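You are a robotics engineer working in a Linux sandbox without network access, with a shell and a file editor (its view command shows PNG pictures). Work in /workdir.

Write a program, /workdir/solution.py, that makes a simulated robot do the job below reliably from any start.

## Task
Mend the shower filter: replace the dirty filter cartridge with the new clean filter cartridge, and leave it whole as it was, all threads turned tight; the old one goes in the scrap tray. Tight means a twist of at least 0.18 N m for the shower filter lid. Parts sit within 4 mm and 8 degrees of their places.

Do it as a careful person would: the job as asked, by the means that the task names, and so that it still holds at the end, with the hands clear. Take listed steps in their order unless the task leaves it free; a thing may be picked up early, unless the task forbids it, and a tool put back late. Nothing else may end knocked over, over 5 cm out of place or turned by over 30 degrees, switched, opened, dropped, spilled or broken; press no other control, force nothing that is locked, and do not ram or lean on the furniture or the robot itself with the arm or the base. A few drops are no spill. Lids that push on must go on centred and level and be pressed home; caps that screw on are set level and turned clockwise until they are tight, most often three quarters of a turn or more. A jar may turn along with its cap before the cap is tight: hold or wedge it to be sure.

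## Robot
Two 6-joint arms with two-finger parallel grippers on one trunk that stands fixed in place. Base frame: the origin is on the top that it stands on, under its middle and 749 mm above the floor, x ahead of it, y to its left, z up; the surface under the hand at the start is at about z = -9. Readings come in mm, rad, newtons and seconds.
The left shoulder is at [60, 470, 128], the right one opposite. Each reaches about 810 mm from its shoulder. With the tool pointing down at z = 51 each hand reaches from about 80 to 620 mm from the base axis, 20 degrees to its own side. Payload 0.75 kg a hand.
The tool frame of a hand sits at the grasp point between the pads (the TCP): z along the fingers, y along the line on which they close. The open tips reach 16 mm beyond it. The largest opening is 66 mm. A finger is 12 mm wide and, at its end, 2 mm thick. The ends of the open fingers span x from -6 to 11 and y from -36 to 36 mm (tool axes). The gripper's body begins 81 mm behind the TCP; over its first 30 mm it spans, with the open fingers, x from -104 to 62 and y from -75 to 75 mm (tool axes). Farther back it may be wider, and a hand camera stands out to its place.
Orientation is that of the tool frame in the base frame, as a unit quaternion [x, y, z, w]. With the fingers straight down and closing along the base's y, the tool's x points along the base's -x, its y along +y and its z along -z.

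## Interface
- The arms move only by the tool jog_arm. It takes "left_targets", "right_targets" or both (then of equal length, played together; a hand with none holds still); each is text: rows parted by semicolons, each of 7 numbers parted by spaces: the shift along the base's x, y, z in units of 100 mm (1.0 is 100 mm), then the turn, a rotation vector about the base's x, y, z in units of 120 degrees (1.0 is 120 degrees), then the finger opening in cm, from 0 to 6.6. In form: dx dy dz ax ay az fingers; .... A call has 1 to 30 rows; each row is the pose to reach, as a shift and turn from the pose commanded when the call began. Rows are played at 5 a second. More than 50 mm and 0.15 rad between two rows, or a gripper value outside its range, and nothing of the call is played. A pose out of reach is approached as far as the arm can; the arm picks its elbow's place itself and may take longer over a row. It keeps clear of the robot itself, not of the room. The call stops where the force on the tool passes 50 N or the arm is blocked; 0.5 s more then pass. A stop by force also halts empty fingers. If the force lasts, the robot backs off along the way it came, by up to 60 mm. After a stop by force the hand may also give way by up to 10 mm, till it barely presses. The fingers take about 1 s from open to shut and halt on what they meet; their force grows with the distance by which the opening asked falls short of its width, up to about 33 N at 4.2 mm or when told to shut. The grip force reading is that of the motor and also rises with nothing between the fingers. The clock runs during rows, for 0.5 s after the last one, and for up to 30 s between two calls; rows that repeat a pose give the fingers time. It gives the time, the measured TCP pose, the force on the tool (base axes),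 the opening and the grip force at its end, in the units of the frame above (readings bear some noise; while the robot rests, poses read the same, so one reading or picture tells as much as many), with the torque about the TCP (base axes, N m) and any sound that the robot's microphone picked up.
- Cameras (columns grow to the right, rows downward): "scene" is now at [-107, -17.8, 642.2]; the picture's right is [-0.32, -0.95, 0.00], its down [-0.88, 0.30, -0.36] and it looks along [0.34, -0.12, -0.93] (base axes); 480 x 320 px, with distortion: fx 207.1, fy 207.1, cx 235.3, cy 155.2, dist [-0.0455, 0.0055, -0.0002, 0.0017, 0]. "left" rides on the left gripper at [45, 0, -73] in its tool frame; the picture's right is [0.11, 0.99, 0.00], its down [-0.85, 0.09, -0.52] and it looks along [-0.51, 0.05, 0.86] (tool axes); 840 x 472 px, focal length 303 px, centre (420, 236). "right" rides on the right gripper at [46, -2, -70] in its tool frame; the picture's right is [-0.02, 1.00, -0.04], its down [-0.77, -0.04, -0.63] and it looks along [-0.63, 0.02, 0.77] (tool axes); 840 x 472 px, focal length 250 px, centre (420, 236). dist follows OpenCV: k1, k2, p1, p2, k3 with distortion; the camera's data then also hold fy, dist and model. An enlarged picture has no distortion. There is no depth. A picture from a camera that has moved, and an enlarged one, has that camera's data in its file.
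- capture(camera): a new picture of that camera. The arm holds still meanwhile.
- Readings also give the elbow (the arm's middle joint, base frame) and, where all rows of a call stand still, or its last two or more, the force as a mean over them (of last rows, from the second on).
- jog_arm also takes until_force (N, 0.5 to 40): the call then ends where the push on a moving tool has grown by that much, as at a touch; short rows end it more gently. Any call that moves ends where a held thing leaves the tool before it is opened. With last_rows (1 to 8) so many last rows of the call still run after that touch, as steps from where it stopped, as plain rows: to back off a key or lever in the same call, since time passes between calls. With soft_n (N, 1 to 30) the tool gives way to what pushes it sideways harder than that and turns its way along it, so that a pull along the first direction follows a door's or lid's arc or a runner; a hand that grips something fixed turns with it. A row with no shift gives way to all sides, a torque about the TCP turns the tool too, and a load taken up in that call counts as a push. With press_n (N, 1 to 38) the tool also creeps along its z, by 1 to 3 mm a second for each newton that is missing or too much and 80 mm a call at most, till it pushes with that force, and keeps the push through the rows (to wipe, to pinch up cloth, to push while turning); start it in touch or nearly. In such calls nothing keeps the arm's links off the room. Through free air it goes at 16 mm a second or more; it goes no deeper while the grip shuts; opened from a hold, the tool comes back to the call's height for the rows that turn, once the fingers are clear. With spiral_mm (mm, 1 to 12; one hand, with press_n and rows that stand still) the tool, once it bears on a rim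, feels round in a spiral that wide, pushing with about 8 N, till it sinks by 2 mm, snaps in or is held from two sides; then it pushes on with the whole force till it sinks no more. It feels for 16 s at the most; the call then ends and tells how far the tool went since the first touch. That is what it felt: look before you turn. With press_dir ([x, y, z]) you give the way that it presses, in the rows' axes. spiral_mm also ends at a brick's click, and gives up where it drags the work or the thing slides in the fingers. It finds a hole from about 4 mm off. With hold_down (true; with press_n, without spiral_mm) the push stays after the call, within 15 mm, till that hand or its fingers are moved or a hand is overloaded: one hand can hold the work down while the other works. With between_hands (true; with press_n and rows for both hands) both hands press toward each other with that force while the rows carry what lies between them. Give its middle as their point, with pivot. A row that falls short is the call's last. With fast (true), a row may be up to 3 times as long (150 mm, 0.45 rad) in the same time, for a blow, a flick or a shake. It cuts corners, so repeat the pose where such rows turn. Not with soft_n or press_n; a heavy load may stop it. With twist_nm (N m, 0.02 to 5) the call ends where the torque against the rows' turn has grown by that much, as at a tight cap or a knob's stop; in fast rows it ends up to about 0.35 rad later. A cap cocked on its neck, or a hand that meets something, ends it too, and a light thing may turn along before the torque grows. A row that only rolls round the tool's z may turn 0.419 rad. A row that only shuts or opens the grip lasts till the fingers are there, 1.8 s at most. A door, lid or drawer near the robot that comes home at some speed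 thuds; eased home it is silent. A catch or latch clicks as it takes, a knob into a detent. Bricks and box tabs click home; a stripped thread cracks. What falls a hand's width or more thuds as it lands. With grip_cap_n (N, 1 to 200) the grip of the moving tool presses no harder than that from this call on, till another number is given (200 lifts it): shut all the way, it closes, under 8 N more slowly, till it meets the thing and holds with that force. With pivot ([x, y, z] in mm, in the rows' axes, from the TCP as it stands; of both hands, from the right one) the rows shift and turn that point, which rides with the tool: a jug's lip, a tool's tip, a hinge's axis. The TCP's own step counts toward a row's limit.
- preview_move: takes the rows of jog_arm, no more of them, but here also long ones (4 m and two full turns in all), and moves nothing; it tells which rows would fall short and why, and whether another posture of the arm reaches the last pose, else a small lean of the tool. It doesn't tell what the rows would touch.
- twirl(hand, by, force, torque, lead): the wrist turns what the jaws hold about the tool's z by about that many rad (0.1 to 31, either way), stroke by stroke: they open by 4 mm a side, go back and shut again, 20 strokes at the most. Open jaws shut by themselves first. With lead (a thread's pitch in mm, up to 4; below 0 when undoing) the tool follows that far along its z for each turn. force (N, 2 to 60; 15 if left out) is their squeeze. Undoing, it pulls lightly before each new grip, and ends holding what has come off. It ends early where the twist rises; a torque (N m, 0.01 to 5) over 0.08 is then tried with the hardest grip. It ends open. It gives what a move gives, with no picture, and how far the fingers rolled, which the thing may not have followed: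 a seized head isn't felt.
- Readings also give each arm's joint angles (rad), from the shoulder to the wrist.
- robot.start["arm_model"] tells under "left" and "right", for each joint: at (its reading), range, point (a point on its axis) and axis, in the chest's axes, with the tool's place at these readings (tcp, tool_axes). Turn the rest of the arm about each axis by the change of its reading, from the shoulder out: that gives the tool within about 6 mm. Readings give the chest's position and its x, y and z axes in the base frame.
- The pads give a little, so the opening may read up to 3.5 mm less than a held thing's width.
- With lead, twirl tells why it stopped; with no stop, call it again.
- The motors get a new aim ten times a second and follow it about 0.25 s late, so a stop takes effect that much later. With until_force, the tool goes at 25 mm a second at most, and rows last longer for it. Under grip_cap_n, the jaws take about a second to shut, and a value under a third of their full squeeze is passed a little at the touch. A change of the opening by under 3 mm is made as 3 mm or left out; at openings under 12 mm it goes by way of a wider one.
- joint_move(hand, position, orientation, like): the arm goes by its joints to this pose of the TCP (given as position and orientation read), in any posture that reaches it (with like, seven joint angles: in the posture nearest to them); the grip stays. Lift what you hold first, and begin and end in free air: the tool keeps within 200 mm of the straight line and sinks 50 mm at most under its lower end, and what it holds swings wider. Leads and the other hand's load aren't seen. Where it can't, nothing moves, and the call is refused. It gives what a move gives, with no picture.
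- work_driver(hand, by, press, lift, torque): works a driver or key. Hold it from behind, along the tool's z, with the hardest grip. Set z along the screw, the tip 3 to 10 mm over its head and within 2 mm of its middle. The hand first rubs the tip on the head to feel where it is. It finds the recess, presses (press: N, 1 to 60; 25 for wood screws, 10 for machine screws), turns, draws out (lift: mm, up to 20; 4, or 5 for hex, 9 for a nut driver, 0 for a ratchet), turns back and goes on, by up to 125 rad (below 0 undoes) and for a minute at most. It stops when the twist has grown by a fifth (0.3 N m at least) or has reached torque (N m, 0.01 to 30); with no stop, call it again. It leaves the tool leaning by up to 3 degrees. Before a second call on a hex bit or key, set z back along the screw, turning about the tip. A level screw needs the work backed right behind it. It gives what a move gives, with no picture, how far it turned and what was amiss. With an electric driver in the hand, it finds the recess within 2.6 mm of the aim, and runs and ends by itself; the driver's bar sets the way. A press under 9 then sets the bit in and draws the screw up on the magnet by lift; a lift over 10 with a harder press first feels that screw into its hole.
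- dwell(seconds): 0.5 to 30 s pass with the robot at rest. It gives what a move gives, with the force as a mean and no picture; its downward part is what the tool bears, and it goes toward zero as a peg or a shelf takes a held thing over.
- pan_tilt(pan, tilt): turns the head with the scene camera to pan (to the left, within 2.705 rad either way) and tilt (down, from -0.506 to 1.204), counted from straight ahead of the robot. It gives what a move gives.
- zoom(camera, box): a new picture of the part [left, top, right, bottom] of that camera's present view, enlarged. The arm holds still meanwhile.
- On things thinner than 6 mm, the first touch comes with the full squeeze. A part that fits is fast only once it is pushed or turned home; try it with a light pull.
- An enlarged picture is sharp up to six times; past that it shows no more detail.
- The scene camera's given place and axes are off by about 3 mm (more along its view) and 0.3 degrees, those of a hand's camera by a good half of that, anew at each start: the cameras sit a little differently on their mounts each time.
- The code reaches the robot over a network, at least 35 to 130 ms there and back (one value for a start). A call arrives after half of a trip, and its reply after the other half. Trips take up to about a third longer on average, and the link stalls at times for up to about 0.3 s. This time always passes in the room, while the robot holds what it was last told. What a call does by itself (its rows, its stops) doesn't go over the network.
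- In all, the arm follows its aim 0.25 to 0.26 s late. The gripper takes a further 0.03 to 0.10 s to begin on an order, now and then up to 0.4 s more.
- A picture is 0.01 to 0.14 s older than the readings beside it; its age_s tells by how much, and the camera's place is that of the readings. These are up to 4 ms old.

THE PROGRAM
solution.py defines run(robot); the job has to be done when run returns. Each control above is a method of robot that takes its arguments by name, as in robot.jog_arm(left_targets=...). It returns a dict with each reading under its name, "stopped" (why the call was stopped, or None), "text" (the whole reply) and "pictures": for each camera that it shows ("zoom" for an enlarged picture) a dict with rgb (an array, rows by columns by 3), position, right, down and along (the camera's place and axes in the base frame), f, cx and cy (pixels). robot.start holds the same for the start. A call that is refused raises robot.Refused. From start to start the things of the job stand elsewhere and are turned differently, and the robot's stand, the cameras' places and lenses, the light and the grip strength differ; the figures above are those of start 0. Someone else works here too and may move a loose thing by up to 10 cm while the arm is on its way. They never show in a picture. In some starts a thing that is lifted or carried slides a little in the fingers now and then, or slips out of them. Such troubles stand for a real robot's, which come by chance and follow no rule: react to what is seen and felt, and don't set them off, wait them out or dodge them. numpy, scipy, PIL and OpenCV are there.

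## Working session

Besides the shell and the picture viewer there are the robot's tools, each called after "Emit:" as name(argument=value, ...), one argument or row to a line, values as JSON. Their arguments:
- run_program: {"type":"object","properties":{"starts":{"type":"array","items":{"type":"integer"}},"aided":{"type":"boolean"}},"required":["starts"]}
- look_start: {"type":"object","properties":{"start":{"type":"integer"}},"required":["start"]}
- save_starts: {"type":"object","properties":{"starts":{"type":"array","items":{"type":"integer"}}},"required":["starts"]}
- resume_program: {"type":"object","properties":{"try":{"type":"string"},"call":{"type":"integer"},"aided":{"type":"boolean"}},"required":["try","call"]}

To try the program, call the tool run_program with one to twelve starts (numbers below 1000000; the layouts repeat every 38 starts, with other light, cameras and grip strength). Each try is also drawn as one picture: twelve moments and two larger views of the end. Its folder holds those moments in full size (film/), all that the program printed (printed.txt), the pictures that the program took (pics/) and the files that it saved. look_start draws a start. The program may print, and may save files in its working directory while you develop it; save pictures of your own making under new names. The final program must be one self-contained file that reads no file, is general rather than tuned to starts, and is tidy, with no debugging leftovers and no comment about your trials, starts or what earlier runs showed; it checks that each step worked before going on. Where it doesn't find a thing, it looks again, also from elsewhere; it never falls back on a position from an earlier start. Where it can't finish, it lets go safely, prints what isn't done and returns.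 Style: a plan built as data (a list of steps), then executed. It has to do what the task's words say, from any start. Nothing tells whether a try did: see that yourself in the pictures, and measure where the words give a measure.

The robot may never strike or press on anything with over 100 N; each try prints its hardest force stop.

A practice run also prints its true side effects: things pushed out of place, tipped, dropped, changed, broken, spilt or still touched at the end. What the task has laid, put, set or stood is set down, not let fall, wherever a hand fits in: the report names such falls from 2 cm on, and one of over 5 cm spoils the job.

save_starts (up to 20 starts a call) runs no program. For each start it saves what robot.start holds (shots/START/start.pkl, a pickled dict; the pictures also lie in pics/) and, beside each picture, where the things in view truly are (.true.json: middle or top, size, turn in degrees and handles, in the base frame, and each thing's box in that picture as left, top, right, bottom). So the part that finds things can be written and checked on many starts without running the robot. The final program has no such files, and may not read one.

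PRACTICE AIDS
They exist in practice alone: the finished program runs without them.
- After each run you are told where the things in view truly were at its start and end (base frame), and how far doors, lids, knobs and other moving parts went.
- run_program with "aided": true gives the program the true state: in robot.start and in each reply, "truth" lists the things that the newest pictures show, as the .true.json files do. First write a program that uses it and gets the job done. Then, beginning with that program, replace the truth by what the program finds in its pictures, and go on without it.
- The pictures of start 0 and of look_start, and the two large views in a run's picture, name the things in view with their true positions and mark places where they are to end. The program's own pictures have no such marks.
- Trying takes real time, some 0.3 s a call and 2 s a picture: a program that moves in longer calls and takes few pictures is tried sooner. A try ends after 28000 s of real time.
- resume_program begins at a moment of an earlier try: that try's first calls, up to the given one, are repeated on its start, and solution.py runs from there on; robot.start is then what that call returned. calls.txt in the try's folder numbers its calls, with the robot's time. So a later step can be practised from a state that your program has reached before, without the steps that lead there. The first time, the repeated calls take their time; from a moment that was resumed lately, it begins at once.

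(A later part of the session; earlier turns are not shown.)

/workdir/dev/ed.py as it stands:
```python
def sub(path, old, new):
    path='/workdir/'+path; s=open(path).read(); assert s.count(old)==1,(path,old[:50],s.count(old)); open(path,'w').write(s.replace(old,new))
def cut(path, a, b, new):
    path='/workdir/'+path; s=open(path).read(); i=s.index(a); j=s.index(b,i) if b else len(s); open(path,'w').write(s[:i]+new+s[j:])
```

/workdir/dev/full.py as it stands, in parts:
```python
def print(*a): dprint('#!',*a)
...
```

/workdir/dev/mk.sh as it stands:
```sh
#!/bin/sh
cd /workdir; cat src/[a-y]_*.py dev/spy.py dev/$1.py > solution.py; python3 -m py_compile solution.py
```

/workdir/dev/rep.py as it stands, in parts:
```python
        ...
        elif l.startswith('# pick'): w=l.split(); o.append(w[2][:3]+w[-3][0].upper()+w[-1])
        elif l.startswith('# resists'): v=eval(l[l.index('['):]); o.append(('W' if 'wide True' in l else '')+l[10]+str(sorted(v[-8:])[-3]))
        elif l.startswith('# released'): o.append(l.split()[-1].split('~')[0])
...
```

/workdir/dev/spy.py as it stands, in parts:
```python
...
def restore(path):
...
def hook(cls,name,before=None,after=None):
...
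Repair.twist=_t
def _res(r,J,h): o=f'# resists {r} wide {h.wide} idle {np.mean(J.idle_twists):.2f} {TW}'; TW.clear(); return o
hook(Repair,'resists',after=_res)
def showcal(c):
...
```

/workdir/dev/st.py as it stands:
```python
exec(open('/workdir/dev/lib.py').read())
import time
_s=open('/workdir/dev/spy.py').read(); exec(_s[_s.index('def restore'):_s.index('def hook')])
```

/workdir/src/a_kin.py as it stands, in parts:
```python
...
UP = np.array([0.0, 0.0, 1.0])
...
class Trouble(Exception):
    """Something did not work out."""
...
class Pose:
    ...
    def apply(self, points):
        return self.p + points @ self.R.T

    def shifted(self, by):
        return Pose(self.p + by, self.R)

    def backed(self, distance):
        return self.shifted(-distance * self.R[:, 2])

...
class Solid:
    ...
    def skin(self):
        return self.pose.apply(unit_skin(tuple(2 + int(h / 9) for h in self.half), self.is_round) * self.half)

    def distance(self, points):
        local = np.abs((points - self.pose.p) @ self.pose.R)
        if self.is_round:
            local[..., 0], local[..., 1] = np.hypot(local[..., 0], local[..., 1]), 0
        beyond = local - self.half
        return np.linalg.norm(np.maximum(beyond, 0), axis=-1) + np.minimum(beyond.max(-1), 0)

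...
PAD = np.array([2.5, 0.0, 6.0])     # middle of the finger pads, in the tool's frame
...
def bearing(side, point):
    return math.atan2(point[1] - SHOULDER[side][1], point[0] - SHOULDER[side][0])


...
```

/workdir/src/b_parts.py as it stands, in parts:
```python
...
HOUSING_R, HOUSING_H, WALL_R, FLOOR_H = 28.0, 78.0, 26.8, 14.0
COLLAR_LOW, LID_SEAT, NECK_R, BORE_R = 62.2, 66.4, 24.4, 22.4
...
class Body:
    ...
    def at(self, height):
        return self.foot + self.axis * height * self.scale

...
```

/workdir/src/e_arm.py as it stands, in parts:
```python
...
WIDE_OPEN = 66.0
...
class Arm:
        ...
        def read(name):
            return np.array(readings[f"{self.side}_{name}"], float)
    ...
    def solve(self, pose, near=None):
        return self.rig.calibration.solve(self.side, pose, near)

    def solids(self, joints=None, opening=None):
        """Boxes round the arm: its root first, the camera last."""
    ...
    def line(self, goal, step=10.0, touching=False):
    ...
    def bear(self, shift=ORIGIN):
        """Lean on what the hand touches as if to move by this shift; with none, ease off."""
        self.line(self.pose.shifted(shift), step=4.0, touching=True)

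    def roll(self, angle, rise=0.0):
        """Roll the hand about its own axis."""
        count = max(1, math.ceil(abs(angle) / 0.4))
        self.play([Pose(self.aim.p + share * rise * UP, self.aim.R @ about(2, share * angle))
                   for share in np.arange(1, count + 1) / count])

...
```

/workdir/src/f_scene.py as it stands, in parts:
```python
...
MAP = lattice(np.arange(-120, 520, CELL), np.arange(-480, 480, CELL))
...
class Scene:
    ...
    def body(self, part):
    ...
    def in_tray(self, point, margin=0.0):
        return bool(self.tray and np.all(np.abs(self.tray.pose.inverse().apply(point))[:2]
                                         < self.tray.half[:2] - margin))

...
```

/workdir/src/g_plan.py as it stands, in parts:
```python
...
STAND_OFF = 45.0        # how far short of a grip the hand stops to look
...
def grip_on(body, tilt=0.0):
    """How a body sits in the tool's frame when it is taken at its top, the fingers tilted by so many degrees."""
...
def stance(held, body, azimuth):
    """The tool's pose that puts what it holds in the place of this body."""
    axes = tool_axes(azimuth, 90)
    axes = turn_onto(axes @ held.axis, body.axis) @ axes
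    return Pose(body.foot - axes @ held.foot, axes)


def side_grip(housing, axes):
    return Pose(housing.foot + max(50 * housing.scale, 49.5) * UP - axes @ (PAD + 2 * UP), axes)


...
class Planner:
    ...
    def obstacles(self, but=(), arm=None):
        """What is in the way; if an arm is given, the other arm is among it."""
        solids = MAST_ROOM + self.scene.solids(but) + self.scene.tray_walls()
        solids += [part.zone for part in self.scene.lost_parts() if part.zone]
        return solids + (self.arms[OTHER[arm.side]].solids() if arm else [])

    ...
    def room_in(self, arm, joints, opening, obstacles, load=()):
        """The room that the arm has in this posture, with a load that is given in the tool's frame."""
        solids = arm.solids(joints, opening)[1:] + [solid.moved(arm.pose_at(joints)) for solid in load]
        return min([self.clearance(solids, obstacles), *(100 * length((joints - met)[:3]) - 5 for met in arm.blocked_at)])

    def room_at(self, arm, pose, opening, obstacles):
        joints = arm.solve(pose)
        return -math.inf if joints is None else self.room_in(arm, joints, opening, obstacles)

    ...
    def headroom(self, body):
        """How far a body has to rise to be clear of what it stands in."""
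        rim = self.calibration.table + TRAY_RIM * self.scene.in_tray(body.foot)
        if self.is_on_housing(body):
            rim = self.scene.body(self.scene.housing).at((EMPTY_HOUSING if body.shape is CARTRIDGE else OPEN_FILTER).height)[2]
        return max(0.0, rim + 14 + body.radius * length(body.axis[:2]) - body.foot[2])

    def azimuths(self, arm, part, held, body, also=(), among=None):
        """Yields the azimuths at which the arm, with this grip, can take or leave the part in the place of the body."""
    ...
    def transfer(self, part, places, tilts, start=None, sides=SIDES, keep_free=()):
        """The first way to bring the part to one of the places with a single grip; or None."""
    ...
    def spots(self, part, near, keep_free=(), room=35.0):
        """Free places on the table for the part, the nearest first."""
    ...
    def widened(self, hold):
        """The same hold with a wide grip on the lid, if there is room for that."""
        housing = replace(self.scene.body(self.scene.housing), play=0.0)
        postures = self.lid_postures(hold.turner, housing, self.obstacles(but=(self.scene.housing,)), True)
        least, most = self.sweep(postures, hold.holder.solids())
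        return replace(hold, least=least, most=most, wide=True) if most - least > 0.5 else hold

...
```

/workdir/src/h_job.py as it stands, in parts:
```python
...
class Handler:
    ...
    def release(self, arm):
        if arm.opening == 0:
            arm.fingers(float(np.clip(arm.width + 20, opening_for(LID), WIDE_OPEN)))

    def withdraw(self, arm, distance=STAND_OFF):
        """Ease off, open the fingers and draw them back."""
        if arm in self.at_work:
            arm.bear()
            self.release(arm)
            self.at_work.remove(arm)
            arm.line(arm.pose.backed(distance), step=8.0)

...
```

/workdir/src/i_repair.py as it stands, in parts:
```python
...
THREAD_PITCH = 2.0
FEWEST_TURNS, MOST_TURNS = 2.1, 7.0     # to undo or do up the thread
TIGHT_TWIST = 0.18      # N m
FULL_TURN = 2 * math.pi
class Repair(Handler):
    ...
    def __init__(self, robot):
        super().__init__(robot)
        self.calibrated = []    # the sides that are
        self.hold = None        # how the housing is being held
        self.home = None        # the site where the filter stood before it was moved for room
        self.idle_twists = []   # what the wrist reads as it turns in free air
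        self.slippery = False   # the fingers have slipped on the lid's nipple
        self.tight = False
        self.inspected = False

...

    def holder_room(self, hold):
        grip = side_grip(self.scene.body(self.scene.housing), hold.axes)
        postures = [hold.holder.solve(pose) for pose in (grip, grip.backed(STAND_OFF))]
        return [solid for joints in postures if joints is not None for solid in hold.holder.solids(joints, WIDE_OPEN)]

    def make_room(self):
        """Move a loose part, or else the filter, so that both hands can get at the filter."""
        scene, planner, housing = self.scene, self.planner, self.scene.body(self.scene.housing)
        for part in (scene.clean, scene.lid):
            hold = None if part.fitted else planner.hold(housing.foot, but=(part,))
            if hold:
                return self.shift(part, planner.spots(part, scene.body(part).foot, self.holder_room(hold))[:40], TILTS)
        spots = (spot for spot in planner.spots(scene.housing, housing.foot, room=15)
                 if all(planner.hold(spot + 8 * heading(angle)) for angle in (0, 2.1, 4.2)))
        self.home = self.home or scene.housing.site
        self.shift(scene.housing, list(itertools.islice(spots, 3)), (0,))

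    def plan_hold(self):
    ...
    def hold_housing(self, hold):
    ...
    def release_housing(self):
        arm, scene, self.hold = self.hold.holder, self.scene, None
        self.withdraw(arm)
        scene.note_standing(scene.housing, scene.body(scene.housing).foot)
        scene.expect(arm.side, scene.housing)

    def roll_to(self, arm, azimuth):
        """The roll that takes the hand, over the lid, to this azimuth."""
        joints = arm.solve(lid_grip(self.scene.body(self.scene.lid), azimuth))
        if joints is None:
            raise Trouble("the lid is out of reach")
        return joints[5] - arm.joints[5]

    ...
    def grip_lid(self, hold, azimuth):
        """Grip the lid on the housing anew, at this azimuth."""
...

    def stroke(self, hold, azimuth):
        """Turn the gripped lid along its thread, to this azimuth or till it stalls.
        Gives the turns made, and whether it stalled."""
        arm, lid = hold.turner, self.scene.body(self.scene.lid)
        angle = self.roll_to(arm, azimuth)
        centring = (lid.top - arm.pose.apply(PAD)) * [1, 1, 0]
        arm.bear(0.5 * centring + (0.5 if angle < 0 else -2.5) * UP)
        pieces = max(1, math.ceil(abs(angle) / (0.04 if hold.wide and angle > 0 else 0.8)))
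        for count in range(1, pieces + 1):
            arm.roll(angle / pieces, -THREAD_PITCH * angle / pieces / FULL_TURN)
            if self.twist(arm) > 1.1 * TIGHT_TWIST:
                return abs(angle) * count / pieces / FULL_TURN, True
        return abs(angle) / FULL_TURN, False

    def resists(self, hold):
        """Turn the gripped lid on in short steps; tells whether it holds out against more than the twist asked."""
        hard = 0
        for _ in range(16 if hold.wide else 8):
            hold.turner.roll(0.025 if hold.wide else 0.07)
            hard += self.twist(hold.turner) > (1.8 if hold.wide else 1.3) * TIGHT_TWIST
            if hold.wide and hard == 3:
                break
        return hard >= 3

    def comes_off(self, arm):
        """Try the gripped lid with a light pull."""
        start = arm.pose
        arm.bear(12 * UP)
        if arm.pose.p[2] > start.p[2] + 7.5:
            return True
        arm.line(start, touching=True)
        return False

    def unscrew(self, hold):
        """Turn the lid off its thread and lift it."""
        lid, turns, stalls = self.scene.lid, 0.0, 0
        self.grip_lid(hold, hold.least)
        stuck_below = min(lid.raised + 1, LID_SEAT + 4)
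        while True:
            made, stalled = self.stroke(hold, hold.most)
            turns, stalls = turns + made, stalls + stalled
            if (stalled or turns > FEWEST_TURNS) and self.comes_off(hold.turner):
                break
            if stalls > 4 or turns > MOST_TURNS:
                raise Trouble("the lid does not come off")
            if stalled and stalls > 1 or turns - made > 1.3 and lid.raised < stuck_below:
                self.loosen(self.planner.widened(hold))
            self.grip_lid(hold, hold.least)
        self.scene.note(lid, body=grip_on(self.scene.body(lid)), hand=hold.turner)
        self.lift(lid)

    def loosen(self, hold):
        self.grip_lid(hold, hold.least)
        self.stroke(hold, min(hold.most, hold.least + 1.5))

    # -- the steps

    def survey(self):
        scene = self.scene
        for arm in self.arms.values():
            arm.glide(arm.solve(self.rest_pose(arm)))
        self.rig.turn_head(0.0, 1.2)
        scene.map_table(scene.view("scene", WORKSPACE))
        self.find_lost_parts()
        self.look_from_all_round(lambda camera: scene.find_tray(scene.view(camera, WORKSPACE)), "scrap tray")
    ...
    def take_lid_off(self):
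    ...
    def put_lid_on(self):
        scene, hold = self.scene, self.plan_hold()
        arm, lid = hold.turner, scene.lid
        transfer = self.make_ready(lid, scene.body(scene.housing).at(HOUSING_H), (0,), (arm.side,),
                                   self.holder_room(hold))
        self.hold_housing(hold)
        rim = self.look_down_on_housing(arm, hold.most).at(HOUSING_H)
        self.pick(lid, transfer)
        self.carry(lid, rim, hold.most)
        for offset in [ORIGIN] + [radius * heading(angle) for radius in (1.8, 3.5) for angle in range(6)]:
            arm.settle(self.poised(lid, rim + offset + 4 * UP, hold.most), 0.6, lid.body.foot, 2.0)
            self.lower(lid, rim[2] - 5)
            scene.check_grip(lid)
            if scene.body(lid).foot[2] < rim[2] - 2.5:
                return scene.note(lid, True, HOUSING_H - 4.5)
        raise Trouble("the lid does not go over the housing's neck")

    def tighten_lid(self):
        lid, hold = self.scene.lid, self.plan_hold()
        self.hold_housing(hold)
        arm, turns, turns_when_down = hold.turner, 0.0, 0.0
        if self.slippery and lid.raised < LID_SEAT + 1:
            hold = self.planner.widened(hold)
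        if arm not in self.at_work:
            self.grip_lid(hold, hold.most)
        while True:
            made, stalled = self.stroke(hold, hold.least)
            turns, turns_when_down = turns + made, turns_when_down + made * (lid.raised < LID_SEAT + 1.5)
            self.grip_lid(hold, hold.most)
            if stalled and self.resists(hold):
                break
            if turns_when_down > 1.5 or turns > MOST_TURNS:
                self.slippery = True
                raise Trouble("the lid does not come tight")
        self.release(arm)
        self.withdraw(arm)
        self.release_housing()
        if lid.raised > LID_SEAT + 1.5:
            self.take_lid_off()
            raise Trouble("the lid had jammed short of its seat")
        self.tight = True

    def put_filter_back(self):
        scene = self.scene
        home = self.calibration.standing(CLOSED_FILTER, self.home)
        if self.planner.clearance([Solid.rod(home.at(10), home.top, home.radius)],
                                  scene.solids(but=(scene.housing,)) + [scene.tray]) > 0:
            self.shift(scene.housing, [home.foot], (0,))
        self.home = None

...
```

```bash
cd /workdir && awk '/^  336 /{f=1} /^  366 /{f=0} f' runs/040_start26/out.txt | grep -v -e ' capt ' -e ' zoom ' | sed -E 's/STOP.*one.\}/STOP/' | grep -v 'join.*\]$' | cut -c1-200; grep -h -B2 -A1 'comes_off False' runs/040_start2[346]/out.txt | cut -c1-150; python3 - <<'E'
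exec(open('/workdir/dev/st.py').read())
J=restore('/workdir/runs/040_start18/s207.pkl'); S,P=J.scene,J.planner
h=J.plan_hold(); arm=h.turner; lid=S.body(S.lid); H=S.body(S.housing); body=replace(lid,foot=H.at(HOUSING_H)); held=grip_on(lid)
print(arm.side,H.foot,P.headroom(body),[(b.pose.p,b.half,b.pose.R[:,0]) for b in S.boards]); O=P.obstacles((S.lid,S.housing))
def why(pose):
    q=arm.solve(pose)
    if q is None: return 'noik'
    so=arm.solids(q,40)[1:]; d=[[o.distance(s.skin()).min() for o in O] for s in so]; i=np.unravel_index(np.argmin(d),np.shape(d))
    return '%d %d (%d,%d) j5 %.2f'%(P.room_in(arm,q,40,O),P.room_in(arm,q,40,[]),*i,q[4])
for az in bearing(arm.side,H.foot)+np.array([0,1.4,2.7,-2.7]):
    pose=stance(held,body,az); print([why(p) for p in (pose,pose.backed(45),pose.shifted((P.headroom(body)+8)*UP))])
print(list(P.azimuths(arm,S.lid,held,lid,J.holder_room(h))),list(P.azimuths(arm,S.lid,held,lid))[:2])
E
```

```text
 grip lid q0.57 top[ 2.2 -0.4  7.3] ax[-0.1  0.1] err [-2.9 -2.4 -0.9]
  337 join hand=right position=[ 292.7 -237.7  129.2] | lid 284,-241,82 y-42 t0
  338 join hand=right position=[ 283.5 -198.7  182.5] | lid 283,-203,128 y37 t0
  339 join hand=right position=[ 266.  -170.9  236.9] | lid 267,-172,182 y116 t0
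  340 join hand=right position=[ 215.2 -167.5  199.2] | lid 218,-164,145 y116 t0
 grip lid q0.71 top[ 2.   0.1 14.2] ax[-0.   0.1] err [-3.6 -1.5 -1.5]
 review ok
  343 jog_ R n7 d(1.4 0.5 -39.1) r1 > (218.2 -168.0 168.7) q-2.68 F(0 0 0) T-0.01 w0.0 STOP | lid 217,-165,100 y116 t0
#! While trying to set the lid level on its thread: the right arm was held up: stopped in row 5 (right hand): the held thing left the tool; the commanded pose is now the measured one.
  344 jog_ R n6 d(0.6 1.7 42.1) r2 > (218.9 -166.8 202.9) q-2.68 F(-0 0 -6) T-0.02 w0.0
#! While trying to set the lid level on its thread: the lid has left the fingers.
  345 jog_ R n2 d(0.1 0.2 -1.9) r0 > (219.1 -166.5 203.4) q-2.68 F(0 1 -3) T-0.02 w0.0
  346 jog_ R n3 d(0.0 0.0 0.0) r0 > (219.1 -166.4 203.4) q-2.68 F(1 1 -4) T0.05 w40.0
  347 jog_ R n7 d(-0.4 -0.8 49.1) r1 > (219.0 -165.8 251.9) q-2.68 F(-1 -2 -6) T-0.08 w40.0
  348 jog_ L n2 d(-0.2 0.3 4.5) r0 > (206.1 -162.7 33.2) q0.06 F(1 -4 -2) T-0.06 w50.5
  349 jog_ L n3 d(0.0 0.0 0.0) r0 > (206.1 -162.7 33.2) q0.06 F(1 -4 -4) T0.02 w65.6 | clean 217,-165,55 y-18 t0
  350 jog_ L n7 d(-11.7 44.1 11.3) r0 > (196.6 -118.8 43.3) q0.06 F(2 -10 -6) T0.01 w65.6
 review ok
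# find scene lid True err [-2.7 -1.7 -0.3]
##  tighten_lid 360 469.7
# hold left range 5.4
  128 jog_ L n4 d(1.1 2.3 19.2) r1 > (286.0 61.4 151.2) q2.63 F(-6 8 -14) T0.13 w18.8 | housi 286,59,37 y53 t1 | lid 287,59,108 y27 t1 | dirty 287,59,
  129 jog_ L n2 d(-0.8 1.5 -20.6) r1 > (288.4 60.2 145.9) q2.63 F(2 -4 3) T0.02 w18.8 | housi 289,57,32 y53 t0 | lid 290,57,102 y27 t0 | dirty 290,57,
# comes_off False
  130 jog_ L n2 d(2.3 -0.8 3.0) r1 > (288.2 60.3 145.9) q2.63 F(-6 9 -6) T0.08 w18.8 | lid 289,57,102 y27 t0 | dirty 289,57,55 y53 t0
--
  172 jog_ L n4 d(-0.4 1.6 13.7) r1 > (99.3 74.9 137.8) q2.72 F(-1 4 -13) T0.04 w18.0 | housi 99,76,36 y84 t2 | lid 101,74,102 y-140 t2 | dirty 99,76,
  173 jog_ L n2 d(-2.0 2.5 -19.9) r1 > (99.3 74.0 132.5) q2.73 F(2 -7 4) T-0.11 w18.0 | housi 101,74,31 y84 t0 | lid 101,73,97 y-140 t0 | dirty 100,74
# comes_off False
  174 jog_ L n2 d(2.4 0.2 2.1) r0 > (99.3 74.0 132.5) q2.73 F(1 -5 2) T0.08 w18.0
--
  188 jog_ L n4 d(2.2 3.1 13.5) r1 > (98.4 75.7 139.3) q2.73 F(0 3 -13) T0.08 w18.0 | housi 99,76,36 y84 t1 | lid 100,75,103 y31 t1 | dirty 99,76,58 y
  189 jog_ L n2 d(-1.9 2.3 -23.1) r2 > (99.1 74.3 134.2) q2.73 F(0 -3 6) T0.10 w18.0 | housi 101,73,31 y85 t1 | lid 101,73,98 y30 t1 | dirty 100,73,53
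# comes_off False
  190 jog_ L n2 d(3.4 -0.2 5.6) r1 > (99.1 74.3 134.2) q2.72 F(1 0 -1) T0.03 w18.0
--
  90 jog_ R n4 d(1.9 -2.3 14.6) r2 > (218.9 -171.9 137.0) q1.97 F(1 1 -13) T0.13 w18.1 | housi 213,-167,38 y-170 t1 | lid 214,-166,100 y-170 t1 | dirt
  91 jog_ R n2 d(-1.5 -2.8 -16.6) r1 > (219.4 -171.7 132.0) q1.97 F(6 8 2) T0.18 w18.1 | housi 215,-166,33 y-170 t0 | lid 215,-166,95 y-170 t0 | dirty
# comes_off False
  92 jog_ R n2 d(0.8 0.9 -0.4) r0 > (219.4 -171.7 132.0) q1.97 F(2 4 2) T0.00 w18.1
--
  101 jog_ R n4 d(1.6 -1.7 16.9) r2 > (217.6 -171.7 137.2) q1.96 F(1 -0 -15) T0.12 w18.1 | housi 213,-168,38 y-170 t1 | lid 213,-167,100 y-170 t1 | di
  102 jog_ R n2 d(-0.9 -2.9 -19.3) r1 > (219.2 -171.0 132.4) q1.96 F(3 4 2) T0.15 w18.1 | housi 215,-166,33 y-170 t1 | lid 215,-166,95 y-170 t1 | dirt
# comes_off False
  103 jog_ R n2 d(0.6 1.6 2.5) r1 > (219.2 -171.0 132.4) q1.96 F(1 1 -2) T0.04 w18.1
left [  9.87 165.6   -6.25] 44.39272076637069 []
['14 40 (6,2) j5 1.34', '16 37 (6,2) j5 1.49', '16 36 (6,2) j5 1.52']
['40 40 (4,2) j5 1.34', '35 35 (4,2) j5 1.49', '34 34 (4,2) j5 1.52']
['40 40 (15,2) j5 1.34', '32 32 (15,2) j5 1.49', '31 31 (15,2) j5 1.52']
['40 40 (15,2) j5 1.34', '32 32 (15,2) j5 1.49', '31 31 (15,2) j5 1.52']
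[] [np.float64(-1.1387412856791983), np.float64(-1.4887412856791982)]
```

```bash
cd /workdir && awk '/^  87 /{f=1} /^  122 /{f=0} f' runs/040_start26/out.txt | grep -e 'w18' -e 'w5[0-9]' -e regrip | cut -c1-170; grep resists runs/040_start26/out.txt; python3 - <<'E'
exec(open('/workdir/dev/st.py').read())
J=restore('/workdir/runs/040_start18/s207.pkl'); S,P=J.scene,J.planner
h=J.plan_hold(); arm=h.turner; lid=S.body(S.lid); H=S.body(S.housing)
K=J.holder_room(h); print(np.degrees(math.atan2(*h.axes[1::-1,2])),[p[:2] for p in P.spots(S.lid,lid.foot,K)])
print([round(P.room_at(arm,stance(grip_on(lid),lid,az),40,K)) for az in np.arange(0,6.2,.7)if arm.solve(stance(grip_on(lid),lid,az)) is not None])
for i in range(130,20,-8): print(''.join('T' if S.in_tray(MAP[i,j]) else 'K' if min(k.distance(MAP[i,j][None]+60*UP)[0] for k in K)<0 else '.' if S.inland[i,j]>0 else ' ' for j in range(319,0,-5)),MAP[i,0,0])
E
```

```text
  87 jog_ R n3 d(0.0 0.0 0.0) r0 > (217.3 -169.4 131.4) q2.71 F(-1 -1 4) T0.09 w18.1 | housi 216,-164,33 y-169 t0 | lid 216,-164,95 y-169 t0
 regrip q0.71 pl0.0~1.5 play -0.1
  88 jog_ R n2 d(0.3 3.7 7.1) r1 > (217.2 -169.4 131.6) q2.71 F(-3 -6 -7) T0.01 w18.1
  89 jog_ R n2 d(0.0 0.0 0.2) r44 > (219.5 -171.0 131.9) q1.97 F(-1 -2 -3) T-0.37 w18.1 | housi 215,-165,33 y-169 t0 | lid 215,-165,95 y-169 t0 | dirty 215,-165,55 y-169 
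  90 jog_ R n4 d(1.9 -2.3 14.6) r2 > (218.9 -171.9 137.0) q1.97 F(1 1 -13) T0.13 w18.1 | housi 213,-167,38 y-170 t1 | lid 214,-166,100 y-170 t1 | dirty 214,-167,60 y-170 
  91 jog_ R n2 d(-1.5 -2.8 -16.6) r1 > (219.4 -171.7 132.0) q1.97 F(6 8 2) T0.18 w18.1 | housi 215,-166,33 y-170 t0 | lid 215,-166,95 y-170 t0 | dirty 215,-166,55 y-170 t
  92 jog_ R n2 d(0.8 0.9 -0.4) r0 > (219.4 -171.7 132.0) q1.97 F(2 4 2) T0.00 w18.1
  98 jog_ R n3 d(0.0 0.0 0.0) r0 > (216.6 -170.4 132.0) q2.72 F(2 0 5) T0.01 w18.1 | lid 215,-165,95 y-170 t0
 regrip q0.73 pl0.0~1.5 play 0.0
  99 jog_ R n2 d(4.5 3.1 4.6) r1 > (216.6 -170.3 132.0) q2.72 F(-5 -8 -2) T-0.06 w18.1
  100 jog_ R n2 d(0.0 0.0 0.2) r44 > (218.9 -170.8 132.1) q1.97 F(-3 -5 -4) T-0.37 w18.1 | lid 215,-166,95 y-170 t0
  101 jog_ R n4 d(1.6 -1.7 16.9) r2 > (217.6 -171.7 137.2) q1.96 F(1 -0 -15) T0.12 w18.1 | housi 213,-168,38 y-170 t1 | lid 213,-167,100 y-170 t1 | dirty 213,-168,60 y-17
  102 jog_ R n2 d(-0.9 -2.9 -19.3) r1 > (219.2 -171.0 132.4) q1.96 F(3 4 2) T0.15 w18.1 | housi 215,-166,33 y-170 t1 | lid 215,-166,95 y-170 t1 | dirty 215,-166,55 y-170 
  103 jog_ R n2 d(0.6 1.6 2.5) r1 > (219.2 -171.0 132.4) q1.96 F(1 1 -2) T0.04 w18.1
  111 jog_ R n3 d(0.0 0.0 0.0) r0 > (218.7 -167.2 109.0) q0.61 F(-1 -0 4) T-0.11 w54.3 | lid 215,-166,95 y-170 t0
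 regrip q0.70 pl0.0~1.5 play 0.2
  112 jog_ R n2 d(2.2 4.0 4.6) r1 > (218.6 -167.1 109.0) q0.61 F(-5 -7 -3) T-0.06 w54.3 | housi 216,-166,33 y-170 t1
  113 jog_ R n2 d(0.0 0.0 0.2) r34 > (219.0 -166.8 109.1) q0.03 F(-3 -6 -1) T-0.15 w54.3 | housi 216,-166,33 y-169 t0 | lid 216,-166,95 y-137 t0 | dirty 216,-166,55 y-169
  114 jog_ R n2 d(0.0 0.0 0.2) r34 > (219.2 -166.5 109.4) q-0.56 F(-3 -5 -2) T-0.20 w54.3 | housi 218,-166,33 y-169 t0 | lid 218,-166,95 y-102 t0 | dirty 218,-166,55 y-16
  115 jog_ R n2 d(-0.8 -1.9 0.1) r1 > (219.2 -166.5 109.4) q-0.56 F(-2 -1 -2) T0.00 w54.3
# resists True wide False idle 0.09 [26, 25, 4, 9, 6, 0, 2, 3, 8, 9, 8, 6, -1, 8, 5, 0, 7, 7, 1, 8, 5, 1, 2, 9, 5, -2, 4, -4, 0, 3, 1, 0, 1, 0, -2, 1, 7, 4, 4, -1, 1, 0, 7, -2, 4, 2, 28, 48, 38, 29, 26, 23, 41, 39, 33]
154.66992937453418 [array([168., 258.]), array([150., 258.]), array([150., 276.]), array([132., 276.]), array([150., 294.]), array([114., 276.]), array([132., 294.]), array([114., 294.]), array([ 96., 276.]), array([ 96., 294.]), array([ 78., 276.]), array([ 78., 294.]), array([ 60., 276.]), array([ 60., 294.]), array([ 42., 276.]), array([ 42., 294.]), array([ 24., 276.]), array([ 24., 294.]), array([  6., 276.]), array([  6., 294.]), array([   6., -138.]), array([   6., -156.]), array([  24., -174.]), array([   6., -174.]), array([  24., -192.]), array([ 258., -210.]), array([   6., -192.]), array([ 186., -228.]), array([ 204., -228.]), array([ 222., -228.]), array([  24., -210.]), array([ 240., -228.]), array([ 258., -228.]), array([   6., -210.]), array([  42., -228.]), array([ 168., -246.]), array([ 150., -246.]), array([ 186., -246.]), array([ 132., -246.]), array([ 204., -246.]), array([ 114., -246.]), array([ 222., -246.]), array([  24., -228.]), array([ 240., -246.]), array([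 258., -246.]), array([   6., -228.]), array([  60., -246.]), array([ 276., -246.]), array([  42., -246.]), array([ 168., -264.]), array([ 150., -264.]), array([ 186., -264.]), array([ 132., -264.]), array([ 204., -264.]), array([ 114., -264.]), array([  24., -246.]), array([ 222., -264.]), array([  96., -264.]), array([ 240., -264.]), array([  78., -264.]), array([ 258., -264.]), array([   6., -246.]), array([  60., -264.]), array([ 276., -264.]), array([  42., -264.]), array([ 168., -282.]), array([ 150., -282.]), array([ 186., -282.]), array([ 132., -282.]), array([ 204., -282.]), array([  24., -264.]), array([ 114., -282.]), array([ 222., -282.]), array([  96., -282.]), array([ 240., -282.]), array([   6., -264.]), array([  78., -282.]), array([ 258., -282.]), array([  60., -282.]), array([ 276., -282.]), array([  42., -282.]), array([ 168., -300.]), array([ 150., -300.]), array([ 186., -300.]), array([ 132., -300.]), array([ 204., -300.]), array([  24., -282.]), array([ 114., -300.]), array([ 222., -300.]), array([ 240., -300.]), array([   6., -282.]), array([ 258., -300.]), array([ 276., -300.]), array([ 204., -318.]), array([ 222., -318.]), array([ 240., -318.]), array([   6., -300.]), array([ 258., -318.]), array([ 276., -318.]), array([ 222., -336.]), array([ 240., -336.]), array([ 258., -336.]), array([ 276., -336.]), array([ 294., -336.]), array([ 222., -354.]), array([ 240., -354.]), array([ 258., -354.]), array([ 276., -354.]), array([ 294., -354.]), array([ 222., -372.]), array([ 240., -372.]), array([ 258., -372.]), array([ 276., -372.]), array([ 294., -372.]), array([ 222., -390.]), array([ 240., -390.]), array([ 258., -390.]), array([ 276., -390.]), array([ 294., -390.]), array([ 222., -408.]), array([ 240., -408.]), array([ 258., -408.]), array([ 276.,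 -408.]), array([ 294., -408.])]
[1, 13, 20, 2, 2, -7, 1, -1]
                           ..................................... 270.0
                   ............................................. 246.0
            .................................................... 222.0
    .......................K.........TTTTTT..................... 198.0
 ....................K.....KK....TTTTTTTTTT..................... 174.0
 ....................KKKKKKKK.....TTTTTTTTTT...................  150.0
  .................KKK.KKKKKK.....TTTTTTTTTT..................   126.0
  .................KKKKKKK.KKK....TTTTTTTTTTT.................   102.0
   ................KK...KKKKK......TTTTTT....................K   78.0
    ...............K.....KKK................................     54.0
    ....................KKK.................................     30.0
     ...................K..................................      6.0
     .....................................................       -18.0
      ....................................................       -42.0
```

```bash
cd /workdir && cat > /tmp/e9.py <<'E'
exec(open('/workdir/dev/ed.py').read())
F='src/i_repair.py'
cut(F,'    def holder_room(','    def make_room(','''    def holder_room(self, hold, distances=(0, STAND_OFF)):
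        """What the holding arm takes up at these distances from its grip."""
        grip = side_grip(self.scene.body(self.scene.housing), hold.axes)
        postures = [hold.holder.solve(grip.backed(distance)) for distance in distances]
        return [solid for joints in postures if joints is not None for solid in hold.holder.solids(joints, WIDE_OPEN)]

''')
sub(F,'''(0,), (arm.side,),
                                   self.holder_room(hold))''','''(0,), (arm.side,),
                                   self.holder_room(hold, (0,)))''')
cut(F,'    def stroke(','    def unscrew(','''    def stroke(self, hold, azimuth):
        """Turn the gripped lid along its thread, to this azimuth or till it stalls.
        Gives the turns made, and whether it stalled."""
        arm, lid = hold.turner, self.scene.body(self.scene.lid)
        angle = self.roll_to(arm, azimuth)
        centring = (lid.top - arm.pose.apply(PAD)) * [1, 1, 0]
        arm.bear(0.5 * centring + (0.5 if angle < 0 else -2.5) * UP)
        pieces = max(1, math.ceil(abs(angle) / 0.8))
        for count in range(1, pieces + 1):
            arm.roll(angle / pieces, -THREAD_PITCH * angle / pieces / FULL_TURN)
            if self.twist(arm) > 1.1 * TIGHT_TWIST:
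                return abs(angle) * count / pieces / FULL_TURN, True
        return abs(angle) / FULL_TURN, False

    def wring(self, hold):
        """Turn the gripped lid on in short steps. Gives the twist that it has held out against."""
        step, count, repeats = (0.015, 60, 2) if hold.wide else (0.07, 8, 3)
        twists = [0.0] * repeats
        for _ in range(min(count, int((hold.most - hold.least) / step))):
            hold.turner.roll(step)
            twists = sorted([*twists, self.twist(hold.turner)])[1:]
            if twists[0] > 2 * TIGHT_TWIST:
                break
        return twists[0]

    def comes_off(self, hold):
        """Try the gripped lid with a light pull."""
        def span():
            return hold.turner.pose.p[2] - hold.holder.pose.p[2]

        start, before = hold.turner.pose, span()
        hold.turner.bear(11 * UP)
        if span() > before + 5:
            return True
        hold.turner.line(start, touching=True)
        return False

''')
sub(F,'self.comes_off(hold.turner)','self.comes_off(hold)')
sub(F,"        self.slippery = False   # the fingers have slipped on the lid's nipple\n",'')
cut(F,'    def tighten_lid(','    def put_filter_back(','''    def tighten_lid(self):
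        lid, hold = self.scene.lid, self.plan_hold()
        self.hold_housing(hold)
        if hold.turner not in self.at_work:
            self.grip_lid(hold, hold.most)
        twist = self.screw_down(hold)
        if twist < 1.7 * TIGHT_TWIST and lid.raised < LID_SEAT + 3:
            hold = self.planner.widened(hold)
            self.grip_lid(hold, hold.most)
            twist = max(twist, self.wring(hold))
        self.release(hold.turner)
        self.withdraw(hold.turner)
        self.release_housing()
        if lid.raised > LID_SEAT + 1.5:
            self.take_lid_off()
            raise Trouble("the lid had jammed short of its seat")
        if twist < 1.2 * TIGHT_TWIST:
            raise Trouble("the lid does not come tight")
        self.tight = True

''')
sub(F,'''    # -- the steps
''','''    def screw_down(self, hold):
        """Turn the gripped lid down till it stalls or sinks no further. Gives the twist that it holds out against."""
        turns, turns_when_down = 0.0, 0.0
        while turns < MOST_TURNS and turns_when_down < 1.5:
            made, stalled = self.stroke(hold, hold.least)
            turns += made
            turns_when_down += made * (self.scene.lid.raised < LID_SEAT + 1)
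            self.grip_lid(hold, hold.most)
            twist = self.wring(hold) if stalled else 0.0
            if twist > TIGHT_TWIST:
                return twist
        return 0.0

    # -- the steps
''')
sub('dev/spy.py',"hook(Repair,'resists',after=_res)","hook(Repair,'wring',after=_res)")
sub('dev/spy.py',"# resists {r} wide","# resists {r:.2f} wide")
sub('dev/rep.py',"v=eval(l[l.index('['):]); o.append(('W' if 'wide True' in l else '')+l[10]+str(sorted(v[-8:])[-3]))","o.append(('W' if 'wide True' in l else 'T')+l.split()[2])")
E
python3 /tmp/e9.py && dev/mk.sh full && python3 - <<'E'
exec(open('/workdir/dev/st.py').read())
J=restore('/workdir/runs/040_start18/s207.pkl'); S,P=J.scene,J.planner
h=J.plan_hold(); arm=h.turner; lid=S.body(S.lid); H=S.body(S.housing)
K=J.holder_room(h,(0,))
print([round(P.room_at(arm,stance(grip_on(lid),lid,az),40,K)) for az in np.arange(0,6.2,.35)if arm.solve(stance(grip_on(lid),lid,az)) is not None])
print([round(P.room_at(arm,stance(grip_on(lid),lid,az).backed(45),40,P.obstacles((S.lid,)))) for az in np.arange(0,6.2,.35)if arm.solve(stance(grip_on(lid),lid,az)) is not None])
print([p[:2].tolist() for p in P.spots(S.lid,lid.foot,K,22) if P.transfer(S.lid,[H.at(78)],(0,),replace(lid,foot=p),('left',),K)])
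E
```

```text
[12, 24, 27, 26, 20, 7, 8, 2, 13, 19, -6, -6, -1, 6, 3, 8, 2]
[6, 5, 4, 4, 3, 3, 3, 3, 4, 5, 5, 6, 7, 7, 7, 7, 7]
[[186.0, 240.0], [186.0, 222.0]]
```

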